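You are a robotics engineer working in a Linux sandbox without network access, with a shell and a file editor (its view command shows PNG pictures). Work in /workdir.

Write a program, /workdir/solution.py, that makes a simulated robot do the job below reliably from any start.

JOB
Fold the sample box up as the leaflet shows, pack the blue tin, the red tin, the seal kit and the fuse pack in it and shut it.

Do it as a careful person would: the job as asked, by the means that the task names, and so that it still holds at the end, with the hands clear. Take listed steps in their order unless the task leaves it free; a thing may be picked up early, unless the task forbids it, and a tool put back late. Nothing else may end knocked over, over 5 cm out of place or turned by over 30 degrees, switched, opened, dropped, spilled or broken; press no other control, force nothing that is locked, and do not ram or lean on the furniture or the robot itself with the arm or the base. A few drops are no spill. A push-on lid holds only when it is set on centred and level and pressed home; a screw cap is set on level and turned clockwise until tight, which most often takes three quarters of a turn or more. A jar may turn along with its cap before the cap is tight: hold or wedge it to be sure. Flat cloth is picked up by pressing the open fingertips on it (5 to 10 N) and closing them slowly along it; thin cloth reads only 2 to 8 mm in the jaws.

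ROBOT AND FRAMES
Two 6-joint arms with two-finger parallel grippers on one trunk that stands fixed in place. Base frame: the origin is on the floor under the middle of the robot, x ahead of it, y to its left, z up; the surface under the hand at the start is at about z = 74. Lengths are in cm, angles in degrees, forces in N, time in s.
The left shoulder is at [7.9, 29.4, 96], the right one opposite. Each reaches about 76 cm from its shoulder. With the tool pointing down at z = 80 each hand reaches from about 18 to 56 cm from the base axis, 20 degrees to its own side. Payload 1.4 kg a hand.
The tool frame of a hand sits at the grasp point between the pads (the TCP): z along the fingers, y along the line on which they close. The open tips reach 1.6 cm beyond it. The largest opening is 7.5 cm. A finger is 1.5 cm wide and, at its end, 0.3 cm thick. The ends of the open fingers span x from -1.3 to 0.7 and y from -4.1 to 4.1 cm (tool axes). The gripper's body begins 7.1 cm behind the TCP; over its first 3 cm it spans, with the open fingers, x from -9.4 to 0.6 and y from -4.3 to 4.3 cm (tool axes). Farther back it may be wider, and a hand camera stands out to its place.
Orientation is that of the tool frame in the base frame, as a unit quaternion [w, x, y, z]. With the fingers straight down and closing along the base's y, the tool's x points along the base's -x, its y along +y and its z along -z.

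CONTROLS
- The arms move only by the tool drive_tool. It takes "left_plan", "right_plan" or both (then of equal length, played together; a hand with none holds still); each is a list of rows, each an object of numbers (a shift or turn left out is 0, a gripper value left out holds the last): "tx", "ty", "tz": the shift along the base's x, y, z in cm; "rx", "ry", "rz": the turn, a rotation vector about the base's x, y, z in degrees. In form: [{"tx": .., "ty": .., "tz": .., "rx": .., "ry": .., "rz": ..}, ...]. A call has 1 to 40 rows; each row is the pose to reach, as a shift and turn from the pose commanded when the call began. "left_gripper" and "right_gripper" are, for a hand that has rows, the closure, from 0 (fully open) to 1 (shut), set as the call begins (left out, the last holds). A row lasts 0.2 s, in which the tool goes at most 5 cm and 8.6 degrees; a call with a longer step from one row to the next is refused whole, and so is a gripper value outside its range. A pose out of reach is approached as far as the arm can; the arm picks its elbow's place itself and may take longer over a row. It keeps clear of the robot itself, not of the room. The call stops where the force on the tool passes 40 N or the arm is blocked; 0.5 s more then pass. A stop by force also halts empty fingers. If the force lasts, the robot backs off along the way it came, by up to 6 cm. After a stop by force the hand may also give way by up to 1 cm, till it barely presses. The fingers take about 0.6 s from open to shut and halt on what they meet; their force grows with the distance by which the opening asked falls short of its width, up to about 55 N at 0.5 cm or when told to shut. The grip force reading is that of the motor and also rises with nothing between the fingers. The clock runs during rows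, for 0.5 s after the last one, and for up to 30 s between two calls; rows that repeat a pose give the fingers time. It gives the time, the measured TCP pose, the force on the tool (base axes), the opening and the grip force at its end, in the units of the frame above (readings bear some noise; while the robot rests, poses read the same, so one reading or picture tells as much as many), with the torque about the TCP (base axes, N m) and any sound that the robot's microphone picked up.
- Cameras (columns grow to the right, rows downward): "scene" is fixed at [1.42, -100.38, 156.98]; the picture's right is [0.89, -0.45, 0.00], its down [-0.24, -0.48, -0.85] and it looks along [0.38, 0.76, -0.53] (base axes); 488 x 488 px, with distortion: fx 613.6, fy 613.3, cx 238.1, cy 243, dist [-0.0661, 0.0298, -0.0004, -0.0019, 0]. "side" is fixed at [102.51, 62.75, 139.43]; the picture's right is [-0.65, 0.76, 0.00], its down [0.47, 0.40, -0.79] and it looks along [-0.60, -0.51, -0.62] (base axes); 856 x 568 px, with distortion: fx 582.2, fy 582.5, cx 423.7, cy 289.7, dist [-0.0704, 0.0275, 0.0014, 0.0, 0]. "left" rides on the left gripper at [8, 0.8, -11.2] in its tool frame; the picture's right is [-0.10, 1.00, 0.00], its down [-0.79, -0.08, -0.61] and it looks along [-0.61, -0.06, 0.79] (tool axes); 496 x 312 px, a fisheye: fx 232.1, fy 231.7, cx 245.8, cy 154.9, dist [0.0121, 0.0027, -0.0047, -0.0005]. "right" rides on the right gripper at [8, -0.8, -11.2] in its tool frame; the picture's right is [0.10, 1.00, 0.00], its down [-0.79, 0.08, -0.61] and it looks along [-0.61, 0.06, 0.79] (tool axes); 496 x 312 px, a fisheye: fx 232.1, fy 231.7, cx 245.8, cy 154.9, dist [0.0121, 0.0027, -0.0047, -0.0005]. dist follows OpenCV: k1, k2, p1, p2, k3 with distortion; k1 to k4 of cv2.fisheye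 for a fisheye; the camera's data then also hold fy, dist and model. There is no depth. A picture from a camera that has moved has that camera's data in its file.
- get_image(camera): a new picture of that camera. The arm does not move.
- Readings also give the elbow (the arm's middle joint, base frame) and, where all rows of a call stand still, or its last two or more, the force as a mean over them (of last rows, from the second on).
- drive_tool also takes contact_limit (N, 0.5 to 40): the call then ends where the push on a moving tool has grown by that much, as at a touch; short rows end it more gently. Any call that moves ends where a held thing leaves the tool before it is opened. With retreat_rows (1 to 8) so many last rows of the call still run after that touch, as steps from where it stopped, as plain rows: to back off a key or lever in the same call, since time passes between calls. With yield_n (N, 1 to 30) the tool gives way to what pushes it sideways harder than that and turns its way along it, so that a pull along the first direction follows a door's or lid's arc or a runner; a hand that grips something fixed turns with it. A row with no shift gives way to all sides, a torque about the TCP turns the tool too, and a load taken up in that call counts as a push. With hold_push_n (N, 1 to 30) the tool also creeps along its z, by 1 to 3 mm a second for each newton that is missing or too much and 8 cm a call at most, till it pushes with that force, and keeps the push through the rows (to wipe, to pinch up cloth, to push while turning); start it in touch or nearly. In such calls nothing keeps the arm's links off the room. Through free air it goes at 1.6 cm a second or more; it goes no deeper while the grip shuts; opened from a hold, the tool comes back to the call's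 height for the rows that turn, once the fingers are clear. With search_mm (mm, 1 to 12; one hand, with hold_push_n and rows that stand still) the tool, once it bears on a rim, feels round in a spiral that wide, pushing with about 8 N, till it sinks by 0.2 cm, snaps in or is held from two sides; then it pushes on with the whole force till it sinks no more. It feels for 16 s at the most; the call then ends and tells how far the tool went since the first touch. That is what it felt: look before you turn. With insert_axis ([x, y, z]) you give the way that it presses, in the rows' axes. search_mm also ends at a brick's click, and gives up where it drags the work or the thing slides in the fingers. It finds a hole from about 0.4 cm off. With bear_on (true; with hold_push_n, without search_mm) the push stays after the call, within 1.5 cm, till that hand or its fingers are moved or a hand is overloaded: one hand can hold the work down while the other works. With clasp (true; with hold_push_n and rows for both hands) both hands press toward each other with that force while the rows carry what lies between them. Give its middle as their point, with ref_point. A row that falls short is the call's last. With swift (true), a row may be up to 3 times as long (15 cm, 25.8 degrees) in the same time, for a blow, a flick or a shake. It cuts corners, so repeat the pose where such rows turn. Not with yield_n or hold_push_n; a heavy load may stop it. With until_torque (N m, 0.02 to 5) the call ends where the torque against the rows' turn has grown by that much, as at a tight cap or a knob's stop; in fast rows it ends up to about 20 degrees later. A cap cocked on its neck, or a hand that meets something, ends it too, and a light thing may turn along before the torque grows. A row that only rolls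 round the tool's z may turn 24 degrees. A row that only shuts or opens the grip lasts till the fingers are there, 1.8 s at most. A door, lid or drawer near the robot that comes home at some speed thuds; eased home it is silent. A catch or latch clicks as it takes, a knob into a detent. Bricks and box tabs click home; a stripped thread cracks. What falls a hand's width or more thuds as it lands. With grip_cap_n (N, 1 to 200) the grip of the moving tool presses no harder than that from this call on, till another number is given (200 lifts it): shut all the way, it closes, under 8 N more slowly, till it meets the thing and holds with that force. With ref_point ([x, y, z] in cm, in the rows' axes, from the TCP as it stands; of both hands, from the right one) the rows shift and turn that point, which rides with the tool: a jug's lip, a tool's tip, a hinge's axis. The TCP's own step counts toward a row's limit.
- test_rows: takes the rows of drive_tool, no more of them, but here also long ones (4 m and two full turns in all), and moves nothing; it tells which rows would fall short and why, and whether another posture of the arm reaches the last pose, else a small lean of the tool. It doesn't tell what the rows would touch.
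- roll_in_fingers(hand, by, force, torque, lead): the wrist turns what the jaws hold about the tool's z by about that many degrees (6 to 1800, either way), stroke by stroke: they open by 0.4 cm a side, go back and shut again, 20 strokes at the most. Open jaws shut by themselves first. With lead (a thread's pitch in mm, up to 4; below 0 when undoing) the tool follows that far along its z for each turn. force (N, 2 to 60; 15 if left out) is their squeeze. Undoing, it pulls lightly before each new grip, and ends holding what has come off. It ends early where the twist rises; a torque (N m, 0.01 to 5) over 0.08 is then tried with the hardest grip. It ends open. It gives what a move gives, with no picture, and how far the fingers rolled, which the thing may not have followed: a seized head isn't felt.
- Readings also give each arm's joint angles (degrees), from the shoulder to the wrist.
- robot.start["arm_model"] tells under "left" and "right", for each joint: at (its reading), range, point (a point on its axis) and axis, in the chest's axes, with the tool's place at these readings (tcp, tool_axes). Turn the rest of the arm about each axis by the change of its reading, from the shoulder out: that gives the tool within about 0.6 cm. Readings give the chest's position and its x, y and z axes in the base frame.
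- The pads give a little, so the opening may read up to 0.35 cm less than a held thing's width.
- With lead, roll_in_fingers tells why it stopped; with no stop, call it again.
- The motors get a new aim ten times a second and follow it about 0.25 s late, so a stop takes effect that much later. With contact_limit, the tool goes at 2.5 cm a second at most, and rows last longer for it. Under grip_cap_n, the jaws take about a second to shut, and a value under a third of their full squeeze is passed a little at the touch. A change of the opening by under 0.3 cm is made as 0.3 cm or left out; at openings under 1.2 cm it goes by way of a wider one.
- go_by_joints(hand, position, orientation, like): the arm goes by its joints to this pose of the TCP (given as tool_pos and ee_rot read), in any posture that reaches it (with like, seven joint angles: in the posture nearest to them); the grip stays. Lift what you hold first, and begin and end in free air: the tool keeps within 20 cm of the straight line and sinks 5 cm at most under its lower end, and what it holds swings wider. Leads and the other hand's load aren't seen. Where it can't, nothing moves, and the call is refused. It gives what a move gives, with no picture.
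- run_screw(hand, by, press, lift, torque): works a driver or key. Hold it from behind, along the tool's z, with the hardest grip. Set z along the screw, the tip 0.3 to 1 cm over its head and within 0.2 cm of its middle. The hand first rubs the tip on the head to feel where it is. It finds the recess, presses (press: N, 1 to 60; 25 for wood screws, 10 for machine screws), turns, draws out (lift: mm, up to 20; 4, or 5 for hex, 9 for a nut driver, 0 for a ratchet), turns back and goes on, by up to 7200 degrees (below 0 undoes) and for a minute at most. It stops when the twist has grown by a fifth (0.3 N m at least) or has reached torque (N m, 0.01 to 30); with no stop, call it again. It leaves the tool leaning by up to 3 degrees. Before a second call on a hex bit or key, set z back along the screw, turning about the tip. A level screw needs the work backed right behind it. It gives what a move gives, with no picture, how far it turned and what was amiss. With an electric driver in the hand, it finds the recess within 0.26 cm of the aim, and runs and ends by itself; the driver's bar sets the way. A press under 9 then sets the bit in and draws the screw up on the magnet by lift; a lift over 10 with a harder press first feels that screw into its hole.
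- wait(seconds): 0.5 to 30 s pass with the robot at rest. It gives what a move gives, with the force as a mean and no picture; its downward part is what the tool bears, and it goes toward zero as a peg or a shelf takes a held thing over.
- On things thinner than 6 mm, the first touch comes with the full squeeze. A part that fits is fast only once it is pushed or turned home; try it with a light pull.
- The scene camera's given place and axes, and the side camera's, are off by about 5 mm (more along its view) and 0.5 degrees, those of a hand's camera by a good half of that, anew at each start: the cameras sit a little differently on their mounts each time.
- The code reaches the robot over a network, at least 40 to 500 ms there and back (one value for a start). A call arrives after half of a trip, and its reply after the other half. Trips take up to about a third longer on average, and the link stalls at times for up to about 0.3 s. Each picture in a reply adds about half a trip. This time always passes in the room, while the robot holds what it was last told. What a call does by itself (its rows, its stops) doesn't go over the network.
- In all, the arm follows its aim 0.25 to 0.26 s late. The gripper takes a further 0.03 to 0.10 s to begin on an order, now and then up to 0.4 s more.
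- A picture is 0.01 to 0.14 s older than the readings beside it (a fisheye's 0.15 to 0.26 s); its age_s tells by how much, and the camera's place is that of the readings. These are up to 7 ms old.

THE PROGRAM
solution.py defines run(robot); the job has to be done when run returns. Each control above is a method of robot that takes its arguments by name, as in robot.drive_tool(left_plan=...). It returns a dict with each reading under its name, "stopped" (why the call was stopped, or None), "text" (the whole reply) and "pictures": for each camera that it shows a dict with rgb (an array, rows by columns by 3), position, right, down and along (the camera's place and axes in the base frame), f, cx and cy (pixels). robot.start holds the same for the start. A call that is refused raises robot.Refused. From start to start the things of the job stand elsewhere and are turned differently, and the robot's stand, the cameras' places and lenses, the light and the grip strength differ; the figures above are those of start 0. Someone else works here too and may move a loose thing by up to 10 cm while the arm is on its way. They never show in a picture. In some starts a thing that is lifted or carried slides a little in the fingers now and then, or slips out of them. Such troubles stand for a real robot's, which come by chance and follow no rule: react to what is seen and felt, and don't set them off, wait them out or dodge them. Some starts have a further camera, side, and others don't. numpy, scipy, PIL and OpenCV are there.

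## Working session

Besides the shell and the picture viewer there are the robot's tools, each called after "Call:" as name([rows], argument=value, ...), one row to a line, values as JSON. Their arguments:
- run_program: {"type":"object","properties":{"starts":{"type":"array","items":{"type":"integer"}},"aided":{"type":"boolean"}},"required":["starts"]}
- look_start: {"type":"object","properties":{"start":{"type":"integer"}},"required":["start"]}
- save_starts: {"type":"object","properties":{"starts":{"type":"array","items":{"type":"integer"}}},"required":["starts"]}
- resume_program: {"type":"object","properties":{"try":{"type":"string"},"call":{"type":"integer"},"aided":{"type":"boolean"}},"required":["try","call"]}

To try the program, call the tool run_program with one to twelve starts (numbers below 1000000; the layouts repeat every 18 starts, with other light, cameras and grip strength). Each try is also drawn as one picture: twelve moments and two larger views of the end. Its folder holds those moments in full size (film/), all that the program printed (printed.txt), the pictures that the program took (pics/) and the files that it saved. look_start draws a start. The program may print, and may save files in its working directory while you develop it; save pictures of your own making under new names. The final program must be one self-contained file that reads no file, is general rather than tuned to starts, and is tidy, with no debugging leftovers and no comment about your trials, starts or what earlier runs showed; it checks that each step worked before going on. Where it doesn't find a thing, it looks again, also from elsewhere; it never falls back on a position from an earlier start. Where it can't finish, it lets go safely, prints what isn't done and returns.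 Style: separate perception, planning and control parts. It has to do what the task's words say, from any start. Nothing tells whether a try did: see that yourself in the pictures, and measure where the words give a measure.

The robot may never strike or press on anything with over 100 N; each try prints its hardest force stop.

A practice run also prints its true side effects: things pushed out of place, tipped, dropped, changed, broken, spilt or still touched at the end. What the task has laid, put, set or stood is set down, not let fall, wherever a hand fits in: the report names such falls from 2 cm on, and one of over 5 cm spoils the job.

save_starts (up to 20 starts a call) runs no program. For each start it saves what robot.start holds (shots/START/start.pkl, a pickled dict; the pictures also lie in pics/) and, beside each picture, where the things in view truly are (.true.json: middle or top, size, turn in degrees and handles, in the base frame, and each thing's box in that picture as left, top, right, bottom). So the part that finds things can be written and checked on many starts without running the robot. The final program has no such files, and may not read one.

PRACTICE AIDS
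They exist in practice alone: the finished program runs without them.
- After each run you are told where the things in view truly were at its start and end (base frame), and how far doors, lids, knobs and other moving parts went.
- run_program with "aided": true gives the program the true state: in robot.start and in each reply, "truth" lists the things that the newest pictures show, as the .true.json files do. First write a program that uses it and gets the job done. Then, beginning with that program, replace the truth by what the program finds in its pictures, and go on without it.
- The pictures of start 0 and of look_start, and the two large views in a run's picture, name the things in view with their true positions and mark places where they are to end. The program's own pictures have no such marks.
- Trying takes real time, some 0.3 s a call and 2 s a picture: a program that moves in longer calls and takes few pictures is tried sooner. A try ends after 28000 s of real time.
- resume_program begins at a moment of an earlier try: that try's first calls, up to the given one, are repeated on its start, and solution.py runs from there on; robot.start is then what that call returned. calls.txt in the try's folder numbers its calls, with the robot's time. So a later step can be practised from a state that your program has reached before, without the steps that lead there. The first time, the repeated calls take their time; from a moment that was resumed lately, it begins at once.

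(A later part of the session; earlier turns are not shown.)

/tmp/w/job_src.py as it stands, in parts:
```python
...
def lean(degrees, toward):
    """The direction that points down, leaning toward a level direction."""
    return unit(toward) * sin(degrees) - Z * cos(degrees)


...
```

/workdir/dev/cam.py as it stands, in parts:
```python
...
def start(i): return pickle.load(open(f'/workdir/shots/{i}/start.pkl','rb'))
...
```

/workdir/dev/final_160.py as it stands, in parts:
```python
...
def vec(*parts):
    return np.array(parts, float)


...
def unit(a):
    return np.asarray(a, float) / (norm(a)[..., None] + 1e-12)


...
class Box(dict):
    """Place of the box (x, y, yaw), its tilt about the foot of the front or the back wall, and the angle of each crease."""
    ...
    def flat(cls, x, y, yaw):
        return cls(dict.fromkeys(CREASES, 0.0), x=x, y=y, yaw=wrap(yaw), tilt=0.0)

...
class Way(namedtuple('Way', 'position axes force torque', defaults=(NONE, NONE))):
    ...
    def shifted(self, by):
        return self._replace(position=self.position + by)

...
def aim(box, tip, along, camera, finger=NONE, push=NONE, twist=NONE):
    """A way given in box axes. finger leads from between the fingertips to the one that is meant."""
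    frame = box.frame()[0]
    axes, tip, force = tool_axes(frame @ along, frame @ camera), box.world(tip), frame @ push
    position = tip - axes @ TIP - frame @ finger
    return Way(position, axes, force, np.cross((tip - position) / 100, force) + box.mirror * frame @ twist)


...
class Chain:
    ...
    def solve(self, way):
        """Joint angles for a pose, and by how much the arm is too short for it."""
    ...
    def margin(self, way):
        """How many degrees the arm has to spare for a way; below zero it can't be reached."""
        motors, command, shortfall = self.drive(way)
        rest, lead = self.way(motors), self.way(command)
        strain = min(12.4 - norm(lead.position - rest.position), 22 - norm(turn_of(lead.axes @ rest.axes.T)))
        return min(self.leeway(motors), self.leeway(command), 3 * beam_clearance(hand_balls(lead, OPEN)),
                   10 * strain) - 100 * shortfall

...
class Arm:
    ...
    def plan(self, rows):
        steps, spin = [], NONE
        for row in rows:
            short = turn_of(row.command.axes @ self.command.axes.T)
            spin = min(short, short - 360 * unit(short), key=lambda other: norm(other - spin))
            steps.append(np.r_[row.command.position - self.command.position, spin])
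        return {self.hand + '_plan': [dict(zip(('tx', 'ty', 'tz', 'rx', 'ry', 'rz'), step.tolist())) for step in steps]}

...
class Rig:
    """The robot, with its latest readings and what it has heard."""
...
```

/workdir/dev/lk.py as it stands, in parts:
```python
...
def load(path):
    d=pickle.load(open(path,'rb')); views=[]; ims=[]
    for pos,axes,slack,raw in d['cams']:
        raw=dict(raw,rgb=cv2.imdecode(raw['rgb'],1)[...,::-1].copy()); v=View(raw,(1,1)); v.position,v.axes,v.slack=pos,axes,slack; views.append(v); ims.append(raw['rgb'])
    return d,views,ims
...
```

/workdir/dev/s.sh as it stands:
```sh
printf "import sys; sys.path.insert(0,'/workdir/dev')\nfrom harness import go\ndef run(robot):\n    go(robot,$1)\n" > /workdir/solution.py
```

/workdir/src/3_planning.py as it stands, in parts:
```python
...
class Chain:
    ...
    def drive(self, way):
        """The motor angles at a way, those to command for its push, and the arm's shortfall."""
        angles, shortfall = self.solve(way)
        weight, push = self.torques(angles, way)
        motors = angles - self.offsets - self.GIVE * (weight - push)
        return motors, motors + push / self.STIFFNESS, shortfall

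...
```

```bash
cd /workdir && cat src/3_planning.py
```

```text
# =============================================================================
# Planning
# =============================================================================

TIP = vec(0.6, 0, 1.6)
OPEN = 7.5
DOWN = np.diag([-1.0, 1, -1])
BEAM_FRONT, BEAM_TOP = 16.0, 100.0

# Balls (x, y, z, radius in tool axes) that make up a finger, from its pad, and the rest of a hand.
FINGER_BALLS = np.array([(0.2, 0.2, 1.2, 0.4), (-1, 0.2, 0.6, 0.4), (0, 0.4, -1, 0.7), (-3, 0.3, -1, 0.6),
                         (-5, 0.4, -2.7, 0.7), (-7, 0.4, -4.2, 0.7), (-9, 0.4, -5.6, 0.8), (0, 0.5, -3.5, 1),
                         (-3, 0.3, -4.5, 1.4)])
HAND_BALLS = np.array([(x, y, -8.3, 2.2) for x in (-1.5, -7.3) for y in (-5, 0, 5)] +
                      [(-4.4, 0, -12, 4.5), (-4.4, 0, -17, 4.5), (7.3, 0, -11.5, 2.5), (3, 0, -11, 2)])


class Way(namedtuple('Way', 'position axes force torque', defaults=(NONE, NONE))):
    """A pose of a hand, with the force and the torque that it is to exert there."""

    @property
    def tip(self):
        return self.position + self.axes @ TIP

    def shifted(self, by):
        return self._replace(position=self.position + by)

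    def backed(self, by):
        """This pose drawn back along the fingers, exerting nothing."""
        return Way(self.position - self.axes[:, 2] * by, self.axes)

    def resembles(self, other):
        return norm(self.tip - other.tip) < 3 and norm(turn_of(self.axes @ other.axes.T)) < 10

    def toward(self, other, share):
        axes = turn(turn_of(other.axes @ self.axes.T) * share) @ self.axes
        tip, force, torque = (a + (b - a) * share for a, b in
                              ((self.tip, other.tip), (self.force, other.force), (self.torque, other.torque)))
        return Way(tip - axes @ TIP, axes, force, torque)


def tool_axes(along, camera):
    along = unit(along)
    across = unit(camera - along * (camera @ along))
    return np.stack([across, np.cross(along, across), along], 1)


def aim(box, tip, along, camera, finger=NONE, push=NONE, twist=NONE):
    """A way given in box axes. finger leads from between the fingertips to the one that is meant."""
    frame = box.frame()[0]
    axes, tip, force = tool_axes(frame @ along, frame @ camera), box.world(tip), frame @ push
    position = tip - axes @ TIP - frame @ finger
    return Way(position, axes, force, np.cross((tip - position) / 100, force) + box.mirror * frame @ twist)


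def astride(box, v, z, slant=0, finger=0, push=(0, 0), u=-1.5):
    """A hand that closes along V, its fingers leaning toward the lid by slant.

    (u, v, z) is the place of the fingertip that lies by finger toward the lid from the middle.
    """
    rock = turn(U * slant)
    return aim(box, vec(u, v, z), rock @ -Z, -U, rock @ V * finger, vec(0, *push))


# --- the arms ----------------------------------------------------------------

Posture = namedtuple('Posture', 'position axes joints spindles')


class Chain:
    """Kinematics of an arm with soft joints, which stand a little off their readings."""

    STIFFNESS = np.radians([80, 80, 80, 10, 10, 10])
    GIVE = vec(0, 0.08, 0, 0.85, 0.4, 0)
    WEIGHTS = 9.81 * vec(0, 1.47, 0.98, 0.47, 0.4, 0.7)
    BENT = 45

    def __init__(self, start, hand):
        model = start['arm_model'][hand]
        chest, origin = np.array(start['chest axes'], float).T, vec(*start['chest position'])
        used = norm(np.array(model['axis'], float)) > 0.5
        self.rest, self.limits = np.array(model['at'])[used], np.array(model['range'])[used]
        self.joints = np.array(model['point'])[used] @ chest.T + origin
        self.spindles = unit(np.array(model['axis'])[used] @ chest.T)
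        self.position, self.axes = chest @ model['tcp'] + origin, turn(turn_of(chest @ np.array(model['tool_axes']).T))
        self.offsets = np.zeros(6)
        joints = self.joints
        self.heading = atan(*(joints[1] - joints[0])[1::-1])
        ahead = vec(cos(self.heading), sin(self.heading), 0)
        wrist = joints[5] + self.spindles[5] * ((joints[4] - joints[5]) @ self.spindles[5])
        links = np.diff([joints[1], joints[2], joints[3], wrist], axis=0)
        self.wrist, self.lengths = self.axes.T @ (wrist - self.position), norm(links)
        self.slopes = (atan(links @ ahead, links[:, 2]) + [180, 0, 0]) % 360 - [180, 0, 0]
        self.shoulder = (joints[1] - joints[0]) @ ahead

    def posture(self, angles):
        axes, shift, joints, spindles = np.eye(3), NONE, [], []
        for joint, spindle, change in zip(self.joints, self.spindles, angles - self.rest):
            joints.append(axes @ joint + shift)
            spindles.append(axes @ spindle)
            axes = axes @ turn(spindle * change)
            shift = joints[-1] - axes @ joint
        return Posture(axes @ self.position + shift, axes @ self.axes, np.array(joints), np.array(spindles))

    def way(self, angles):
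        return Way(*self.posture(angles)[:2])

    def solve(self, way):
        """Joint angles for a pose, and by how much the arm is too short for it."""
        def between(a, b, about):
            return atan(np.linalg.det([a, b, about]), a @ b)

        wrist = way.position + way.axes @ self.wrist - self.joints[0]
        heading = atan(wrist[1], wrist[0])
        ahead = vec(cos(heading), sin(heading), 0)
        upper, fore, short = self.lengths
        last = atan(way.axes[:, 2] @ ahead, way.axes[2, 2]) % 360
        out = wrist @ ahead - self.shoulder - short * sin(last)
        up = wrist[2] + self.joints[0, 2] - self.joints[1, 2] - short * cos(last)
        span = np.hypot(out, up)
        bend = np.degrees(np.arccos(np.clip((span ** 2 - upper ** 2 - fore ** 2) / (2 * upper * fore), -1, 1)))
        first = atan(out, up) - atan(fore * sin(bend), upper + fore * cos(bend))
        pitches = np.diff(vec(first, first + bend, last) - self.slopes, prepend=0)
        swing, spindles = wrap(heading - self.heading) * self.spindles[0, 2], self.spindles
        left = (turn(spindles[0] * swing) @ turn(spindles[1] * pitches.sum())).T @ way.axes @ self.axes.T
        angles = self.rest + vec(swing, *pitches, between(spindles[5], left @ spindles[5], spindles[4]),
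                                 between(left.T @ spindles[4], spindles[4], spindles[5]))
        angles[5] = wrap(angles[5])
        return angles, max(0, span - upper - fore)

    def torques(self, angles, way):
        """The torques that the arm's weight puts on the joints, and those that the way's push takes."""
        position, axes, joints, spindles = self.posture(angles)
        middles = np.vstack([joints[0], (joints[1:4] + joints[2:5]) / 2, joints[5], position + axes @ (-4.4, 0, -9.5)])
        arms = np.triu(np.ones((6, 6)))[..., None] * (middles - joints[:, None]) * self.WEIGHTS[:, None] / 100
        weight = (np.cross(arms.sum(1), -Z) * spindles).sum(1)
        return weight, ((np.cross((position - joints) / 100, way.force) + way.torque) * spindles).sum(1)

    def actual(self, read, exerting=Way(NONE, DOWN)):
        """Where the hand truly is when it reads as this pose."""
        angles = self.solve(read)[0]
        weight, push = self.torques(angles, exerting)
        return self.way(angles + self.offsets + self.GIVE * (weight - push))

    def drive(self, way):
        """The motor angles at a way, those to command for its push, and the arm's shortfall."""
        angles, shortfall = self.solve(way)
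        weight, push = self.torques(angles, way)
        motors = angles - self.offsets - self.GIVE * (weight - push)
        return motors, motors + push / self.STIFFNESS, shortfall

    def leeway(self, angles):
        return min((angles - self.limits[:, 0]).min(), (self.limits[:, 1] - angles).min(), angles[2] - 12)

    def margin(self, way):
        """How many degrees the arm has to spare for a way; below zero it can't be reached."""
        motors, command, shortfall = self.drive(way)
        rest, lead = self.way(motors), self.way(command)
        strain = min(12.4 - norm(lead.position - rest.position), 22 - norm(turn_of(lead.axes @ rest.axes.T)))
        return min(self.leeway(motors), self.leeway(command), 3 * beam_clearance(hand_balls(lead, OPEN)),
                   10 * strain) - 100 * shortfall

    def stretch(self, *ways):
        """By how many degrees the elbow is too straight at these ways for the arm to hold steady."""
        return max(0, *(self.BENT - self.drive(way)[0][2] for way in ways))

    def balls(self, angles, gap, load=0):
        posture = self.posture(angles)
        elbow, wrist, knuckle = posture.joints[2:5]
        links = np.vstack([np.linspace(elbow, wrist, 5), knuckle])
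        return np.vstack([hand_balls(posture, gap, load), np.c_[links, np.full(6, 5.0)]])


def hand_balls(way, gap, load=0):
    """The balls of a hand in the base frame; load is the radius of a thing that it holds."""
    finger = FINGER_BALLS + (0, gap / 2, 0, 0)
    held = [(-0.5 + (load - 1) * cos(a), (load - 1) * sin(a), 1, 1.1) for a in range(0, 360, 45) if load]
    balls = np.vstack([finger, finger * (1, -1, 1, 1), HAND_BALLS, np.reshape(held, (-1, 4))])
    return np.c_[balls[:, :3] @ way.axes.T + way.position, balls[:, 3]]


def beam_clearance(balls):
    """How far the balls stay from the beam that carries the arms."""
    return np.maximum(balls[:, 0] - balls[:, 3] - BEAM_FRONT, balls[:, 2] - balls[:, 3] - BEAM_TOP).min()


class Room:
    """What an arm has to keep clear of: points, the balls of the other arm, the table and the beam."""

    def __init__(self, points, other):
        self.tree, self.other = cKDTree(points), other

    def around(self, balls):
        apart = norm(balls[:, None, :3] - self.other[:, :3]) - balls[:, 3:] - self.other[:, 3]
        return min((self.tree.query(balls[:, :3])[0] - balls[:, 3]).min(), apart.min() - 2, beam_clearance(balls) + 1)

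    def clearance(self, balls):
        return min(self.around(balls), (balls[:, 2] - balls[:, 3]).min() - TABLE)


def routes(chain, start, goal, room, gap, load=0):
    """Lists of ways that lead from start to goal with room to spare, the shortest first."""
    def clearance(angles):
        return min(room.clearance(chain.balls(angles, gap, load)), chain.leeway(angles) / 2)

    def clear(angles):
        position = chain.way(angles).position
        needed = min(2.5, *(spare + 0.25 * norm(position - end.position) for spare, end in zip(spares, (start, goal))))
        return clearance(angles) > needed - 0.4

    def leg(a, b):
        return np.linspace(stops[a], stops[b], int(abs((stops[a] - stops[b]) * pace).max() / 3) + 2)[1:]

    def passable(a, b):
        if (a, b) not in known:
            known[a, b] = all(clear(angles) for angles in chance.permutation(leg(a, b)))
        return known[a, b]

    def ways(path):
        return [chain.way(angles) for a, b in zip(path, path[1:]) for angles in leg(a, b)][:-1] + [goal]

    pace, known, chance = vec(1.3, 1.3, 1, 0.7, 0.7, 0.5), {}, np.random.default_rng()
    stops = [chain.solve(start)[0], chain.solve(goal)[0]]
    spares = [clearance(angles) for angles in stops]
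    if passable(0, 1):
        yield ways([0, 1])
    vias = [way for end in (start, goal) for by in (4, 9, 14) for way in (end.backed(by), end.shifted(Z * by))]
    for share in np.clip(chance.uniform(-0.3, 1.3, 300), 0, 1):
        way = chain.way(stops[0] + (stops[1] - stops[0]) * share)
        vias.append(Way(way.position + chance.normal(Z * 5, (7, 9, 6)), turn(chance.normal(0, 10, 3)) @ way.axes))
    least = min(chain.BENT, stops[0][2], stops[1][2]) - 10
    stops += [angles for angles, shortfall in map(chain.solve, vias) if not shortfall and angles[2] > least and clear(angles)][:100]
    length = norm((np.array(stops)[:, None] - stops) * pace) + 8
    length[0, 1] = np.inf
    for _ in range(2500):
        before, path = dijkstra(length, indices=0, return_predecessors=True)[1], [1]
        while path[0] > 0:
            path.insert(0, before[path[0]])
        if path[0] < 0:
            return
        legs = list(zip(path, path[1:]))
        blocked = next((pair for pair in legs if not passable(*pair)), None)
        if blocked is None:
            yield ways(path)
        length[blocked or legs[len(legs) // 2]] = np.inf


Sighting = namedtuple('Sighting', 'read camera fit mount')


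def camera_move(read, actual, mount, camera):
    """Shift and turn from a hand camera's given pose to its true one."""
    position = actual.position + actual.axes @ (read.axes.T @ (camera - read.position) + mount[:3])
    return np.r_[position - camera, turn_of(actual.axes @ turn(mount[3:]) @ read.axes.T)]


def fit_arms(chains, sightings, blank):
    """Joint offsets and camera mounts that explain both hands' views of the blank, and where it truly lies."""
    def misses(state):
        spin, middle, out = turn(Z * state[2]), blank.world(NONE), [state[:3] / 0.5]
        for chain, seen, own in zip(chains, sightings, state[3:].reshape(2, 12)):
            chain.offsets = own[:6]
            out += [own[:6] / (0.6, 1, 1, 2, 2, 1.5), (own[6:9] - np.median([s.mount for s in seen], 0)) / 0.07, own[9:] / 0.3]
            for s in seen:
                model, move = camera_move(s.read, chain.actual(s.read), own[6:], s.camera), s.fit.moves
                place = middle + spin @ (s.camera + move[:3] - middle) + vec(*state[:2], 0)
                miss = np.r_[s.camera + model[:3] - place, turn_of(turn(model[3:]) @ (spin @ turn(move[3:])).T)]
                doubt = 0.5 * np.linalg.inv(s.fit.information) + np.diag(np.repeat((0.07, 0.12), 3) ** 2)
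                out.append(np.linalg.solve(np.linalg.cholesky(doubt), miss))
        return np.concatenate(out)

    chains = [copy.copy(chain) for chain in chains]
    state = least_squares(misses, np.zeros(27), loss='soft_l1', f_scale=2, max_nfev=25).x
    blank = blank.but({name: blank[name] + change for name, change in zip(('x', 'y', 'yaw'), state)})
    return state[3:].reshape(2, 2, 6), blank, np.sqrt(np.mean(misses(state) ** 2))


# --- the box -----------------------------------------------------------------

# Places (x, y, yaw) of the box at which the hands can do each part of the folding.
FOR_NEAR_SIDE, FOR_FAR_SIDE, FOR_FRONT = (40.8, -4, 0), (34.5, -4, -5), (35.6, -4, -5)
FOR_LID, FOR_WINGS, FOR_PACKING = (38, -7, 5), (41.5, -8, 21), (38, -5, 3)

Edge = namedtuple('Edge', 'crease outward width camera pitches sideways')
EDGES = {'far side': Edge((HALF_WIDTH, -5), U, 4.93, -V, (10, -5), 3),
         'near side': Edge((-HALF_WIDTH, -5), -U, 4.93, -V, (15, 15), 3)}


class Bite:
    """Raising a panel off the table: one finger pins the card behind the crease, the other draws the panel up."""

    PRESS = 24

    def __init__(self, box, edge, angle):
        self.box, self.edge, self.pitch = box, edge, edge.pitches[int(angle > 7)]
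        self.steep = angle > 24
        self.span = 7.1 if self.steep else 6.65
        self.depth = min(6, self.span - edge.width * cos(angle if self.steep else max(0, angle - 8)))

    def way(self, rock=-2, gap=OPEN, height=0, press=0, moment=0, out=0):
        edge, hinge = self.edge, np.cross(self.edge.outward, Z)
        rocked = turn(hinge * rock)
        return aim(self.box, vec(*edge.crease, CARD + height) - edge.outward * (self.depth - out),
                   rocked @ lean(self.pitch, -edge.camera), rocked @ edge.camera, -rocked @ edge.outward * gap / 2,
                   -(Z + edge.outward * edge.sideways / self.PRESS) * press, hinge * moment)

    def rocked(self, rock, gap):
        return self.way(rock, gap, press=self.PRESS, moment=min(0.2, rock * 0.015))

    def gap(self, rock, angle):
        """The opening at which the tip of the drawing finger holds the panel at an angle."""
        return (self.depth * sin(angle) + CARD) / sin(angle - rock)


def slope(angle):
    """The directions along a panel that rises toward the lid by an angle, and out of its inner face."""
    return vec(0, cos(angle), sin(angle)), vec(0, -sin(angle), cos(angle))


def behind_front(angle, radius):
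    """The place (v, z) and the push of a fingertip that holds the front flap up at an angle."""
    return (-HALF_DEPTH - radius * cos(angle) - 0.25 * sin(angle), CARD / 2 + radius * sin(angle) - 0.25 * cos(angle),
            vec(sin(angle), cos(angle) / 2) * 28 / radius)


def on_lid(back, lid, along, off=0):
    """A point of the lid's outer face, for these slopes of the back wall and of the lid."""
    hinge = vec(0, HALF_DEPTH, CARD / 2) + slope(back)[0] * WALL
    return hinge + slope(lid)[0] * along - slope(lid)[1] * (CARD / 2 + off)


def slide_path(box, goal):
    """Places on the way of a slide, which keeps to the robot's side of the straight line."""
    lead = 2 if goal['x'] < box['x'] else 1
    return [box.but({name: box[name] + (goal[name] - box[name]) * min(1, share * (lead if name == 'x' else 1))
                     for name in ('x', 'y', 'yaw')}) for share in np.linspace(0, 1, 5)]


def swept_cells(box):
    """The cells of the table that the box and the fingers pass over during the folding."""
    def patch(box, near, far):
        return box.world([(-4, near, 0), (6, near, 0), (6, far, 0), (-4, far, 0)])

    tray = box.but(dict.fromkeys([name for name in CREASES if 'side' in name or 'ear' in name] + ['front', 'top', 'inner'], 90))
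    boxes = slide_path(box, box.placed(*FOR_NEAR_SIDE)) + [box.placed(*FOR_FAR_SIDE), tray.placed(*FOR_LID)]
    outlines = [outline for b in boxes + [tray.placed(*FOR_WINGS).but(back=30)] for outline in b.outlines()]
    outlines += [patch(box.placed(*FOR_FRONT), -25, -19), patch(box.placed(*FOR_LID), 35, 42)]
    return cells_under(outlines)


# --- the things --------------------------------------------------------------

Grip = namedtuple('Grip', 'name arm heading slant width gap')


def holding_way(foot, heading, slant=0):
    """The hand that holds a thing, its camera toward heading and its fingers leaning the other way by slant."""
    camera = vec(cos(heading), sin(heading), 0)
    axes = tool_axes(lean(slant, -camera), camera)
    return Way(foot + camera * (1.1 - slant / 30) + Z * 0.35 - axes @ TIP, axes)


def grips(thing, arm):
    """The ways of taking a thing, the safest first."""
    kind = thing.kind
    sides = [(0, kind.width), (180, kind.width)]
    if not kind.round and kind.length < OPEN - 1:
        sides += [(90, kind.length), (270, kind.length)]
    options = [(slant + 2 * abs(askew) * (not kind.round) + 10 * (width > kind.width),
                Grip(thing['name'], arm, thing['yaw'] + side + askew, slant, width,
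                     width + 1.3 if thing.in_tray else OPEN))
               for slant in (0, 14, 28, 40, 46, 51) for side, width in sides
               for askew in (range(0, 180, 15) if kind.round else (0, -13, 13, -25, 25))]
    return sorted(options, key=lambda option: option[0])


def usable(arm, way, room, gap):
    """How much room and reach an arm has to spare for setting down or taking up at a way."""
    reach = min(arm.chain.margin(way), arm.chain.margin(way.backed(6))) / 4
    if reach < 0.5:
        return min(reach, 0)
    balls = [arm.chain.balls(arm.chain.solve(w)[0], gap) for w in (way, way.backed(3), way.backed(6))]
    return min(reach, *(room.around(b) + 0.5 for b in balls))


def slots(box, thing, others, arm):
    """Free places for a thing in the box, as (foot, heading), those on the arm's own side first."""
    places = []
    for row in (arm.side * box.mirror, -arm.side * box.mirror):
        v = 7.7 - thing.kind.length / 2 if row > 0 else thing.kind.length / 2 - 6.1
        toward = box.frame()[0] @ V * row
        places += [(box.world(vec(u, v, CARD)), atan(toward[1], toward[0])) for u in (4.3, -4.3)]
    return [place for place in places if all(norm(other.foot - place[0]) > 5 for other in others)]


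def lies_well(thing, box):
    """Whether a thing in the tray leaves room for the wings and the flap of the lid."""
    u, v, _ = box.local(thing.corners()).T
    return abs(u).max() < 8.5 and v.min() > -7.5 and v.max() < 9.5


def free_spots(thing, others, free, shoulder):
    """Places on free cells of the table that an arm reaches with ease, the nearest to the thing first."""
    cells, spare = GRID[::4, ::4], distance_to(~free)[::4, ::4]
    reach = norm(cells[..., :2] - shoulder[:2])
    good = (spare > thing.radius + 3) & (reach > 25) & (reach < 45.5) & (cells[..., 0] > 27)
    for other in others:
        good &= norm(cells - other.foot) > thing.radius + other.radius + 4.5
    return sorted(cells[good], key=lambda cell: norm(cell - thing.foot))
```

```bash
cd /workdir && cat dev/harness.py | head -120; cat dev/build.sh; cat > solution.py <<'EOF'
import sys; sys.path.insert(0,'/workdir/dev')
from final_160 import *
import final_160 as F
def run(robot):
    class R:
        def __init__(s): s.start=dict(robot.start, pictures={}); s.Refused=robot.Refused
        def __getattr__(s,n): return getattr(robot,n)
    import pickle
    st=pickle.load(open('/workdir/shots/100/start.pkl','rb'))
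    r=R(); r.start.setdefault('arm_model', st['arm_model'])
    rig=Rig(r)
    arm=rig.arms[1]
    box=Box.flat(36.9,-4.9,3)
    for tip,cam in (((0,1,12),V),((0,3,13),V),((2,3,13),V),((0,5,14),V),((0,1,12),-U),((0,1,12),unit(V-U)),((0,1,12),unit(V+U))):
        w=aim(box, vec(*tip), -Z, cam)
        print(tip,cam,'margin',arm.chain.margin(w), arm.chain.solve(w)[0].round())
        rows=arm.rows([w.shifted(Z*8),w])
        print(robot.test_rows(**arm.plan(rows[::-3][::-1]))['text'])
EOF
```

```text
import re,sys,glob,pickle,time,traceback,os,types
import numpy as np
job=types.ModuleType('job'); sys.modules['job']=job
SRC=''.join(open(p).read() for p in sorted(glob.glob('/workdir/src/*.py')))
open('job_src.py','w').write(SRC)
exec(compile(SRC,'job_src.py','exec'),job.__dict__)
from job import *
np.set_printoptions(precision=1,suppress=True,linewidth=200)
LOG=open('log.txt','a')
def log(*a): print(re.sub(r'\[ ','[',re.sub(r'\.(?=[ \]])','',re.sub(' +',' ',' '.join(map(str,a))))),file=LOG,flush=True)
NAMES={'front':'front wall','top':'wall top','inner':'inner wall','back':'back wall','lid':'lid','flap':'lid flap'}
class Spy:
    def __init__(s,r,n=0): s.r=r; s.start=r.start; s.n=n; s.truth={}; s.t=0; s.take(r.start); s.n=n; s.pics=0
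    def take(s,r):
        s.n+=1; s.t=r.get('t',s.t)
        for t in r.get('truth',[]): s.truth[t['name']]=dict(t,n=s.n)
        return r
    def __getattr__(s,k):
        if k=='Refused': return s.r.Refused
        def f(**a):
            t0=s.t
            try: r=s.take(getattr(s.r,k)(**a)); s.pics+=k=='get_image'
            except s.r.Refused as e: log('  REFUSED',s.n,k,str(e)[:200]); raise
            if k=='go_by_joints': log('  anchor',s.n,a['hand'],'%.1fs'%(s.t-t0),vec(*r[a['hand']+'_tool_pos'])-a['position'],r['stopped'] or '')
            if k in('drive_tool','wait'):
                extra=[l for l in r['text'].split('\n') if not l.startswith(('t:','left_','right_','chest','left joints','right joints','stops so'))]
                if extra: log('  TEXT',s.n,r['t'],[l.replace('hand out of reach, approached as far as the arm can','SHORT')[:170] for l in extra])
            if k=='test_rows' and('short' in r['text'] or VERB>2): log('  TEST',r['text'][:200].replace('\n',' '))
            return r
        return f
    def crease(s,c,mirror=1):
        if c not in NAMES:
            side,rest=c.split(' ',1); n=('right ' if (side=='far')==(mirror>0) else 'left ')+rest.replace('wing','lid wing')
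        else: n=NAMES[c]
        t=s.truth.get('sample box '+n); return None if t is None else t['now']
VERB=1; SPY=None; PLACE=None
def tbox(place):
    b=SPY.truth['sample box']; box=Box.flat(*b['centre'][:2],b['yaw'])
    for c in CREASES: box[c]=SPY.crease(c,box.mirror) or 0.
    if b['tilt']>1:
        box['tilt']=b['tilt']; d=np.array(b['centre'])-box.world(Z*.15); box['x']+=d[0]; box['y']+=d[1]
    return box
def short(c): return ''.join(w[0] for w in c.split()) if ' ' in c else c
def state(place,only=None):
    if not SPY.truth: return ''
    b=tbox(place); return f"({b['x']:.1f},{b['y']:.1f},{b['yaw']:.0f}"+(f",t{b['tilt']}" if b['tilt'] else '')+') '+' '.join(f'{short(c)} {b[c]:.0f}' for c in only or CREASES if abs(b.get(c,0))>.5)
def st(tag,arm=None,only=None):
    x=''
    if arm and SPY.truth:
        b=tbox(PLACE); F=-np.array(PLACE.rig.reply[arm.hand+'_ft_force'])@b.frame()[0]
        P=arm.pose(); x=f'{arm.hand[0]} {b.local(P.tip)} d{(P.tip-arm.way.tip)@b.frame()[0]} r{norm(turn_of(P.axes@arm.way.axes.T)):.0f} F{np.int32(np.round(F))} g{arm.gap:.2f}'
    log('  ',tag,x,state(PLACE,only).split(') ',1)[-1] if only and arm else state(PLACE,only))
job.st=st; job.log=log
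_look=Workplace.look
def look(self,*arms,**k):
    before=self.box; n0=SPY.n; t0=time.time(); views=[]; ov=self.view
    self.view=lambda *a,**kk:(views.append(ov(*a,**kk)),views[-1])[1]
    try: fit=_look(self,*arms,**k)
    finally: del self.view
    b=self.box; cr=k.get('creases') or ()
    if SPY.truth:
        t=tbox(self); e=(t.world(NONE)-b.world(NONE))@t.frame()[0]
        if cr or norm(e-getattr(self,'e0',0))>.35 or fit.support<.6 or VERB>1: log(f" look {SPY.n} v{len(views)} s{fit.support:.2f} e({e[0]:.1f},{e[1]:.1f},{wrap(t['yaw']-b['yaw']):.0f}) at({t['x']:.1f},{t['y']:.1f},{t['yaw']:.0f})",*[f'{short(c)} {b[c]:.0f}/{t[c]:.0f}' for c in cr])
        self.e0=e
    else:
        t=None
        if cr or fit.support<.6: log(f" look {SPY.n} v{len(views)} s{fit.support:.2f} at({b['x']:.1f},{b['y']:.1f},{b['yaw']:.0f})",*[f'{short(c)} {b[c]:.0f}' for c in cr])
    os.makedirs('looks',exist_ok=True)
    pickle.dump(dict(before=dict(before),after=dict(b),truth=t and dict(t),k=k,n=(n0,SPY.n),cams=[(v.position,v.axes,v.slack,v.raw) for v in views]),open(f'looks/{SPY.n}.pkl','wb'))
    return fit
Workplace.look=look
_vi=View.__init__
def vi(s,p,slack): p.setdefault('table',(-.3,.02,170)); _vi(s,p,slack); s.raw={k:(cv2.imencode('.jpg',v[...,::-1],[1,95])[1] if k=='rgb' else v) for k,v in p.items()}
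View.__init__=vi
Rig.__getstate__=lambda s:{k:v for k,v in s.__dict__.items() if k!='robot'}
def wrapf(name,after):
    f=getattr(job,name)
    def g(*a,**k):
        r=f(*a,**k); after(r,*a,**k); return r
    setattr(job,name,g)
wrapf('fit_arms',lambda r,*a:log(' calib',r[0][:,0],r[0][:,1].round(2).tolist(),'misfit %.2f'%r[2],[len(s) for s in a[1]]))
TRACE=()
ONLY={'sweep':['front','top','inner','far front ear','near front ear','far side'],'bite':['far side','near side','top','inner'],'roll_front':['front','top','inner','far front ear','near front ear','far side'],'crease_top':['front','top','inner','far front ear','far side'],'click_home':['front','top','inner'],'seat_wall':['front','top','inner'],'crease_over':['back','lid','flap','far wing','near wing']}
def traced(name):
    f=getattr(Rig,name)
    def g(s,*a,**k):
        try: return f(s,*a,**k)
        finally:
            fr=[x for i,x in enumerate(traceback.extract_stack()) if not i or x.filename=='job_src.py' and x.name not in('move','grip','play','both','settle')][-1]
            if SPY and SPY.truth and (fr.name in TRACE or name=='wait' and fr.name in('bite','crease_over')):
                arm=list(a[0])[0] if name=='play' else s.last
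                st(f'{SPY.n} L{fr.lineno}',arm,ONLY.get(fr.name) or ([c for c in CREASES if 'ear' in c.split() or 'side' in c] if 'ear' in fr.name else ['back','lid','flap']))
            if name=='play': s.last=list(a[0])[0]
    setattr(Rig,name,g)
traced('play'); traced('wait')
def thing_err(n,t):
    x=SPY.truth.get(n)
    return f'{n} {t.foot[:2]}'+(f" e{np.array(x['centre'][:2])-t.foot[:2]} {0 if t.kind.round else wrap(2*(x['yaw']-t['yaw']))/2:.0f}" if x else '')
wrapf('look_closely',lambda r,p,arm,n:log(' close',r,n in p.things and thing_err(n,p.things[n])))
wrapf('pick',lambda r,p,n,*a,**k:log(' pick',n,r and (r.arm.hand,round(r.heading),r.slant,r.arm.gap)))
wrapf('set_down',lambda r,p,a,foot,h:log(' set',*[thing_err(n,t) for n,t in p.things.items() if norm(t.foot-foot)<.1]))
def fix(place,u=.3,v=.4):
    t=tbox(place); p=t.world(vec(-u,-v,0)); place.box=place.box.but(x=p[0],y=p[1])
def go(robot,src=None,first=0,last=99,verb=1,retry=False,trace=(),pre=None):
    """src: try folder holding the checkpoint made after step first-1"""
    global SPY,VERB,PLACE,TRACE; VERB=verb; TRACE=trace
    if src:
        place,n,truth=pickle.load(open(f'/workdir/runs/{src}/ck{first}.pkl','rb')); SPY=Spy(robot,n); SPY.truth={**truth,**SPY.truth}; place.rig.robot=SPY
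        pickle.dump((place,n,truth),open(f'ck{first}.pkl','wb'))
    else: SPY=Spy(robot); place=Workplace(SPY)
    PLACE=place
    if not hasattr(place.rig,'tints'): place.rig.tints={c:(-.3,.02,170) for c in ('left','right','scene','side')}
    for a in place.arms:
        if not hasattr(a,'trim'): a.trim=NONE
        if not hasattr(a,'bracing'): a.bracing=bool(a is place.back and a.way.force.any())
    if pre: exec(pre,globals(),{'place':place})
    job.print=lambda *a:(log('PRINT',SPY.n,*a,state(place)),[st(x.hand,x,['x']) for x in place.arms if SPY.truth and x.way.position[2]<90],print(*a))
    for i,step in enumerate(job.STEPS):
        name,fn,args=step[:3]
        if not first<=i<=last: continue
python3 - <<'P'
import glob
s='\n\n\n'.join(open(p).read().strip('\n') for p in sorted(glob.glob('/workdir/src/*.py')))+'\n'
compile(s,'x','exec'); open('/workdir/solution.py','w').write(s)
print(len(s.splitlines()),'lines; longest',max(map(len,s.splitlines())))
P
```

Call:
resume_program(try="160_start315", call=572)

```text
start 315: the program ran to its end; ended at 926 s after 7 calls; force stops 0; side effects: none; picture: runs/161_start315/film.png
truly, at the start (base frame, cm): sample box middle [32.8, 6.7, 74.1], turned -6.0 degrees; blue tin middle [58.6, -17.6, 74.9], turned 67.0 degrees; sample box inside top [32.8, 6.9, 74.3], turned -6.0 degrees; red tin middle [27.9, -31.3, 74.9], turned -172.0 degrees; seal kit middle [48.5, 44.2, 74.9], turned -37.0 degrees; fuse pack middle [27.2, 48.5, 74.9], turned -38.0 degrees; sample box lid middle [35.3, 29.3, 74.1], turned to 0.0 degrees (shut 90.0, open 0.0); sample box front wall middle [31.5, -4.8, 74.1], turned to -0.0 degrees (shut 90.0, open 0.0); sample box wall top middle [31.2, -7.6, 74.1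], turned to -0.0 degrees (shut 90.0, open 0.0); sample box back wall middle [34.1, 18.3, 74.1], turned to -0.0 degrees (shut 90.0, open 0.0); sample box left front ear middle [19.4, -3.6, 74.1], turned to -0.0 degrees (shut 90.0, open 0.0); sample box inner wall middle [30.9, -10.3, 74.1], turned to 0.0 degrees (shut 90.0, open 0.0); sample box right lid wing middle [46.4, 28.4, 74.1], turned to 0.0 degrees (shut 90.0, open 0.0); sample box left lid wing middle [24.3, 30.9, 74.1], turned to 0.0 degrees (shut 90.0, open 0.0); sample box left side middle [20.7, 8.1, 74.1], turned to 0.0 degrees (shut 90.0, open 0.0); sample box right back ear middle [46.1, 16.9, 74.1], turned to 0.0 degrees (shut 90.0, open 0.0)
truly, at the end (base frame, cm): sample box middle [36.9, -4.9, 74.1], turned 3.0 degrees; blue tin middle [41.6, -8.7, 75.2], turned -110.0 degrees; sample box inside top [36.9, -4.7, 74.3], turned 3.0 degrees; red tin middle [27.8, -31.3, 74.9], turned -177.0 degrees; seal kit middle [48.5, 44.2, 74.9], turned -37.0 degrees; fuse pack middle [27.2, 48.5, 74.9], turned -38.0 degrees; sample box lid flap middle [35.3, 22.4, 88.6], turned to 56.7 degrees (shut 90.0, open 0.0); sample box left lid wing middle [26.6, 14.2, 83.3], turned to 88.2 degrees (shut 90.0, open 0.0); sample box lid middle [35.7, 15.6, 81.5], turned to 8.5 degrees (shut 90.0, open 0.0); sample box wall top middle [37.5, -13.8, 79.0], turned to 91.4 degrees (shut 90.0, open 0.0); sample box left front ear middle [30.7, -14.1, 76.6], turned to 89.6 degrees (shut 90.0, open 0.0); sample box right lid wing middle [45.0, 15.2, 83.3], turned to 89.7 degrees (shut 90.0, open 0.0); sample box front wall middle [37.5, -14.1, 76.6], turned to 89.4 degrees (shut 90.0, open 0.0); sample box inner wall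 middle [37.4, -13.4, 76.6], turned to 87.8 degrees (shut 90.0, open 0.0); sample box right front ear middle [44.2, -13.3, 76.6], turned to 89.6 degrees (shut 90.0, open 0.0); sample box left side middle [27.3, -5.5, 76.6], turned to 89.5 degrees (shut 90.0, open 0.0)
truly, parts that move: sample box lid turns from 90 (shut) to 0 (open) degrees: 0 at the start, -1.5 to 27.3 on the way, 8.5 at the end; sample box front wall turns from 90 (shut) to 0 (open) degrees: -0 at the start, -2.2 to 90.6 on the way, 89.4 at the end; sample box wall top turns from 90 (shut) to 0 (open) degrees: -0 at the start, -0.1 to 98 on the way, 91.4 at the end; sample box back wall turns from 90 (shut) to 0 (open) degrees: -0 at the start, -3.5 to 90.5 on the way, 27.6 at the end; sample box left front ear turns from 90 (shut) to 0 (open) degrees: -0 at the start, -48.7 to 160.7 on the way, 89.6 at the end; sample box inner wall turns from 90 (shut) to 0 (open) degrees: 0 at the start, 0 to 104.3 on the way, 87.8 at the end; sample box right lid wing turns from 90 (shut) to 0 (open) degrees: 0 at the start, 0 to 155.7 on the way, 89.7 at the end; sample box left lid wing turns from 90 (shut) to 0 (open) degrees: 0 at the start, 0 to 152.7 on the way, 88.2 at the end
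(0, 1, 12) [0. 1. 0.] margin 7.186637150504907 [ 51.  59.  40.  81.  90. -36.]
left hand would fall short: row 4 (row 4: joint 4 at its end (1 is at the shoulder); short by 2.2 cm and 4.0 degrees; another posture of the arm reaches the last pose)
(0, 3, 13) [0. 1. 0.] margin 10.566452554727846 [ 50.  53.  50.  78.  90. -37.]
left hand would fall short: row 4 (row 4: joint 4 at its end (1 is at the shoulder); short by 1.3 cm and 2.0 degrees; another posture of the arm reaches the last pose)
(2, 3, 13) [0. 1. 0.] margin 6.165324612751888 [ 48.  58.  40.  82.  90. -39.]
left hand would fall short: row 4 (row 4: joint 4 at its end (1 is at the shoulder); short by 3.3 cm and 6.0 degrees; another posture of the arm reaches the last pose)
(0, 5, 14) [0. 1. 0.] margin 12.568478704546933 [ 48.  47.  57.  76.  90. -39.]
left hand would fall short: row 4 (row 4: joint 4 at its end (1 is at the shoulder); short by 4.3 cm and 9.0 degrees; another posture of the arm reaches the last pose)
(0, 1, 12) [-1. -0. -0.] margin 9.741482941565835 [43. 56. 45. 78. 90. 46.]
every row is in reach
(0, 1, 12) [-0.70710678  0.70710678  0.        ] margin 1.2898823399448105 [47. 65. 28. 87. 90.  5.]
left hand would fall short: row 4, 5 (row 4: joint 4 at its end (1 is at the shoulder); short by 2.2 cm and 2.0 degrees; another posture of the arm reaches the last pose)
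(0, 1, 12) [0.70710678 0.70710678 0.        ] margin 16.918181126306692 [ 54.  47.  61.  71.  90. -78.]
left hand would fall short: row 6 (row 6: joint 4 at its end (1 is at the shoulder); short by 1.9 cm and 5.0 degrees; another posture of the arm reaches the last pose)
```

```bash
cd /workdir && sh dev/s.sh "retry=4,last=2" && sed -n 120,160p dev/harness.py; cat dev/f.sh
```

```text
        if not first<=i<=last: continue
        t0=time.time(); c0=time.process_time()
        try:
            if not retry: fn(place,*args)
            elif not job.attempt(place,step,retry): raise Trouble('gave up')
        except Exception as e:
            log('FAIL',i,name,'n',SPY.n,repr(e),state(place)); log(''.join(traceback.format_tb(e.__traceback__)[-3:])[-700:] if not isinstance(e,Trouble) else [f'{f.name}:{f.lineno}' for f in traceback.extract_tb(e.__traceback__)[1:]])
            for c in list(place.fixed)+['left','right']: SPY.get_image(camera=c)
            print('FAIL',name); return place
        pickle.dump((place,SPY.n,SPY.truth),open(f'ck{i+1}.pkl','wb'))
        log(f'== ck{i+1} n{SPY.n} t{SPY.t:.0f} ({time.time()-t0:.0f}s cpu{time.process_time()-c0:.0f}) {name}',state(place))
        if name=='find the things': log('  ',[thing_err(n,t) for n,t in place.things.items()],'edge',place.edge)
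    return place
# f.sh RUN from to max
sed -n "/${2:-.}/,/${3:-zzzz}/p" /workdir/runs/$1/log.txt | sed -E 's/; the commanded[^)]*//; s/stopped in row [0-9]+ //; s/ v3 s0\.[6-9][0-9]//; s/ r[0-9] / /; s/ \([0-9]+s cpu[0-9]+\)//; s/the force on the tool passed its limit at/FORCE/; s/\(the readings[^)]*\)?//; s/a move was cut short//; s/ L[0-9]+ / /; s/the held thing left the tool/LEFT/; s/front (-?[0-9])/f\1/g; s/top (-?[0-9])/t\1/g; s/inner (-?[0-9])/i\1/g' | cut -c1-${5:-125} | head -${4:-40}
```

Call:
run_program(starts=[315], aided=true)

```text
start 315: the program ran to its end; ended at 111 s after 76 calls; force stops 0; side effects: none; picture: runs/162_start315/film.png
truly, at the start (base frame, cm): sample box middle [32.8, 6.7, 74.1], turned -6.0 degrees; blue tin middle [58.6, -17.6, 74.9], turned 67.0 degrees; sample box inside top [32.8, 6.9, 74.3], turned -6.0 degrees; red tin middle [27.9, -31.3, 74.9], turned -172.0 degrees; seal kit middle [48.5, 44.2, 74.9], turned -37.0 degrees; fuse pack middle [27.2, 48.5, 74.9], turned -38.0 degrees; sample box lid middle [35.3, 29.3, 74.1], turned to 0.0 degrees (shut 90.0, open 0.0); sample box front wall middle [31.5, -4.8, 74.1], turned to -0.0 degrees (shut 90.0, open 0.0); sample box wall top middle [31.2, -7.6, 74.1], turned to -0.0 degrees (shut 90.0, open 0.0); sample box back wall middle [34.1, 18.3, 74.1], turned to -0.0 degrees (shut 90.0, open 0.0); sample box left front ear middle [19.4, -3.6, 74.1], turned to -0.0 degrees (shut 90.0, open 0.0); sample box inner wall middle [30.9, -10.3, 74.1], turned to 0.0 degrees (shut 90.0, open 0.0); sample box right lid wing middle [46.4, 28.4, 74.1], turned to 0.0 degrees (shut 90.0, open 0.0); sample box left lid wing middle [24.3, 30.9, 74.1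], turned to 0.0 degrees (shut 90.0, open 0.0); sample box left side middle [20.7, 8.1, 74.1], turned to 0.0 degrees (shut 90.0, open 0.0); sample box right back ear middle [46.1, 16.9, 74.1], turned to 0.0 degrees (shut 90.0, open 0.0)
truly, at the end (base frame, cm): sample box middle [32.8, 6.7, 74.1], turned -6.0 degrees; blue tin middle [58.6, -17.6, 74.9], turned 67.0 degrees; sample box inside top [32.8, 6.9, 74.3], turned -6.0 degrees; red tin middle [31.2, -35.4, 74.9], turned 180.0 degrees; seal kit middle [48.5, 44.2, 74.9], turned -37.0 degrees; fuse pack middle [27.2, 48.5, 74.9], turned -38.0 degrees; sample box lid flap middle [36.5, 39.9, 74.1], turned to 0.0 degrees (shut 90.0, open 0.0); sample box left lid wing middle [24.3, 30.9, 74.1], turned to 0.0 degrees (shut 90.0, open 0.0); sample box lid middle [35.3, 29.3, 74.1], turned to 0.0 degrees (shut 90.0, open 0.0); sample box right lid wing middle [46.4, 28.4, 74.1], turned to 0.0 degrees (shut 90.0, open 0.0); sample box left back ear middle [22.0, 19.6, 74.1], turned to 0.0 degrees (shut 90.0, open 0.0); sample box back wall middle [34.1, 18.3, 74.1], turned to -0.0 degrees (shut 90.0, open 0.0); sample box right back ear middle [46.1, 16.9, 74.1], turned to 0.0 degrees (shut 90.0, open 0.0); sample box inner wall middle [30.9, -10.3, 74.1], turned to 0.0 degrees (shut 90.0, open 0.0); sample box wall top middle [31.2, -7.6, 74.1], turned to -0.0 degrees (shut 90.0, open 0.0); sample box left side middle [20.7, 8.1, 74.1], turned to 0.0 degrees (shut 90.0, open 0.0)
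truly, parts that move: sample box lid turns from 90 (shut) to 0 (open) degrees: 0 at the start, 0 to 0 on the way, 0 at the end; sample box front wall turns from 90 (shut) to 0 (open) degrees: -0 at the start, -0 to -0 on the way, -0 at the end; sample box wall top turns from 90 (shut) to 0 (open) degrees: -0 at the start, -0 to -0 on the way, -0 at the end; sample box back wall turns from 90 (shut) to 0 (open) degrees: -0 at the start, -0 to -0 on the way, -0 at the end; sample box left front ear turns from 90 (shut) to 0 (open) degrees: -0 at the start, -0 to -0 on the way, -0 at the end; sample box inner wall turns from 90 (shut) to 0 (open) degrees: 0 at the start, 0 to 0 on the way, 0 at the end; sample box right lid wing turns from 90 (shut) to 0 (open) degrees: 0 at the start, 0 to 0 on the way, 0 at the end; sample box left lid wing turns from 90 (shut) to 0 (open) degrees: 0 at the start, 0 to 0 on the way, 0 at the end
```

```bash
cd /workdir && cat runs/162_start315/log.txt | cut -c1-260; cat > /tmp/q.py <<'EOF'
import sys,os; sys.path.insert(0,'/workdir/dev'); os.chdir('/tmp')
from harness import *
place,n,truth=pickle.load(open('/workdir/runs/162_start315/ck3.pkl','rb'))
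arm=place.arms[1]; print(arm.chain.limits, arm.chain.offsets)
for x in (36.5,37,38,39):
    box=Box.flat(x,-4.9,3)
    for tip,cam,sl in (((0,1,12),V,0),((0,3,12),V,0),((0,4,12),V,10),((0,1,12),-U,0),((0,3,12),unit(V+U),0)):
        w=aim(box, vec(*tip), lean(sl,-V), cam)
        print(x,tip,cam,sl,'margin %.1f'%arm.chain.margin(w), arm.chain.drive(w)[0].round())
EOF
python /tmp/q.py
```

```text
 calib [[-0.4 -0.9 -0.2 -2 1.2 0.8]
 [0.4 -1.3 0.3 -3.9 -0.2 4.9]] [[0.22, -0.09, 0.26, 0.09, 0.12, 0.06], [0.15, 0.25, 0.26, 0.01, 0.28, -0.12]] misfit 0.84 [5, 5]
== ck1 n48 t72 (57s cpu8) find the box (32.8,6.7,-6) 
== ck2 n62 t86 (13s cpu3) find the things (32.8,6.7,-6) 
 ['blue tin [59.7 -18.2] e[-1.1 0.6] 0', 'red tin [28.7 -32.1] e[-0.8 0.8] 0', 'seal kit [49.9 43.6] e[-1.4 0.6] -1', 'fuse pack [28.7 48.2] e[-1.5 0.3] 1'] edge 18.5
 close True red tin [28.8 -31.9] e[-0.9 0.6] 0
 pick red tin ('right', 120, 0, 5.43)
 set red tin [32 -36] e[-0.8 0.6] 0
== ck3 n76 t111 (16s cpu0) make room (32.8,6.7,-6) 
[[-148.  173.]
 [ -88.  118.]
 [   2.  175.]
 [ -88.   88.]
 [   2.  178.]
 [-118.  118.]] [ 0.4 -1.3  0.3 -3.9 -0.2  4.9]
36.5 (0, 1, 12) [0. 1. 0.] 0 margin 4.3 [ 51.  58.  42.  84.  90. -40.]
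36.5 (0, 3, 12) [0. 1. 0.] 0 margin 9.6 [ 50.  52.  53.  78.  90. -42.]
36.5 (0, 4, 12) [0. 1. 0.] 10 margin 25.6 [ 47.  40.  74.  62.  84. -45.]
36.5 (0, 1, 12) [-1. -0. -0.] 0 margin 6.8 [43. 55. 47. 81. 90. 41.]
36.5 (0, 3, 12) [0.7 0.7 0. ] 0 margin 16.9 [ 52.  43.  70.  71.  90. -84.]
37 (0, 1, 12) [0. 1. 0.] 0 margin 3.0 [ 51.  60.  39.  85.  90. -41.]
37 (0, 3, 12) [0. 1. 0.] 0 margin 8.7 [ 49.  53.  51.  79.  90. -42.]
37 (0, 4, 12) [0. 1. 0.] 10 margin 24.9 [ 46.  41.  72.  63.  84. -45.]
37 (0, 1, 12) [-1. -0. -0.] 0 margin 5.5 [43. 57. 45. 82. 90. 41.]
37 (0, 3, 12) [0.7 0.7 0. ] 0 margin 16.3 [ 52.  43.  69.  72.  90. -85.]
38 (0, 1, 12) [0. 1. 0.] 0 margin -0.4 [ 50.  63.  32.  88.  90. -42.]
38 (0, 3, 12) [0. 1. 0.] 0 margin 6.7 [ 48.  56.  47.  81.  90. -43.]
38 (0, 4, 12) [0. 1. 0.] 10 margin 23.6 [ 45.  42.  69.  64.  84. -46.]
38 (0, 1, 12) [-1. -0. -0.] 0 margin 2.5 [42. 60. 38. 86. 90. 40.]
38 (0, 3, 12) [0.7 0.7 0. ] 0 margin 15.1 [ 51.  45.  66.  73.  90. -86.]
39 (0, 1, 12) [0. 1. 0.] 0 margin -6.7 [ 49.  70.  19.  95.  90. -43.]
39 (0, 3, 12) [0. 1. 0.] 0 margin 4.2 [ 48.  58.  42.  84.  90. -44.]
39 (0, 4, 12) [0. 1. 0.] 10 margin 22.1 [ 44.  44.  66.  66.  83. -47.]
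39 (0, 1, 12) [-1. -0. -0.] 0 margin -1.9 [41. 65. 29. 90. 90. 40.]
39 (0, 3, 12) [0.7 0.7 0. ] 0 margin 13.8 [ 50.  47.  63.  74.  90. -87.]
```

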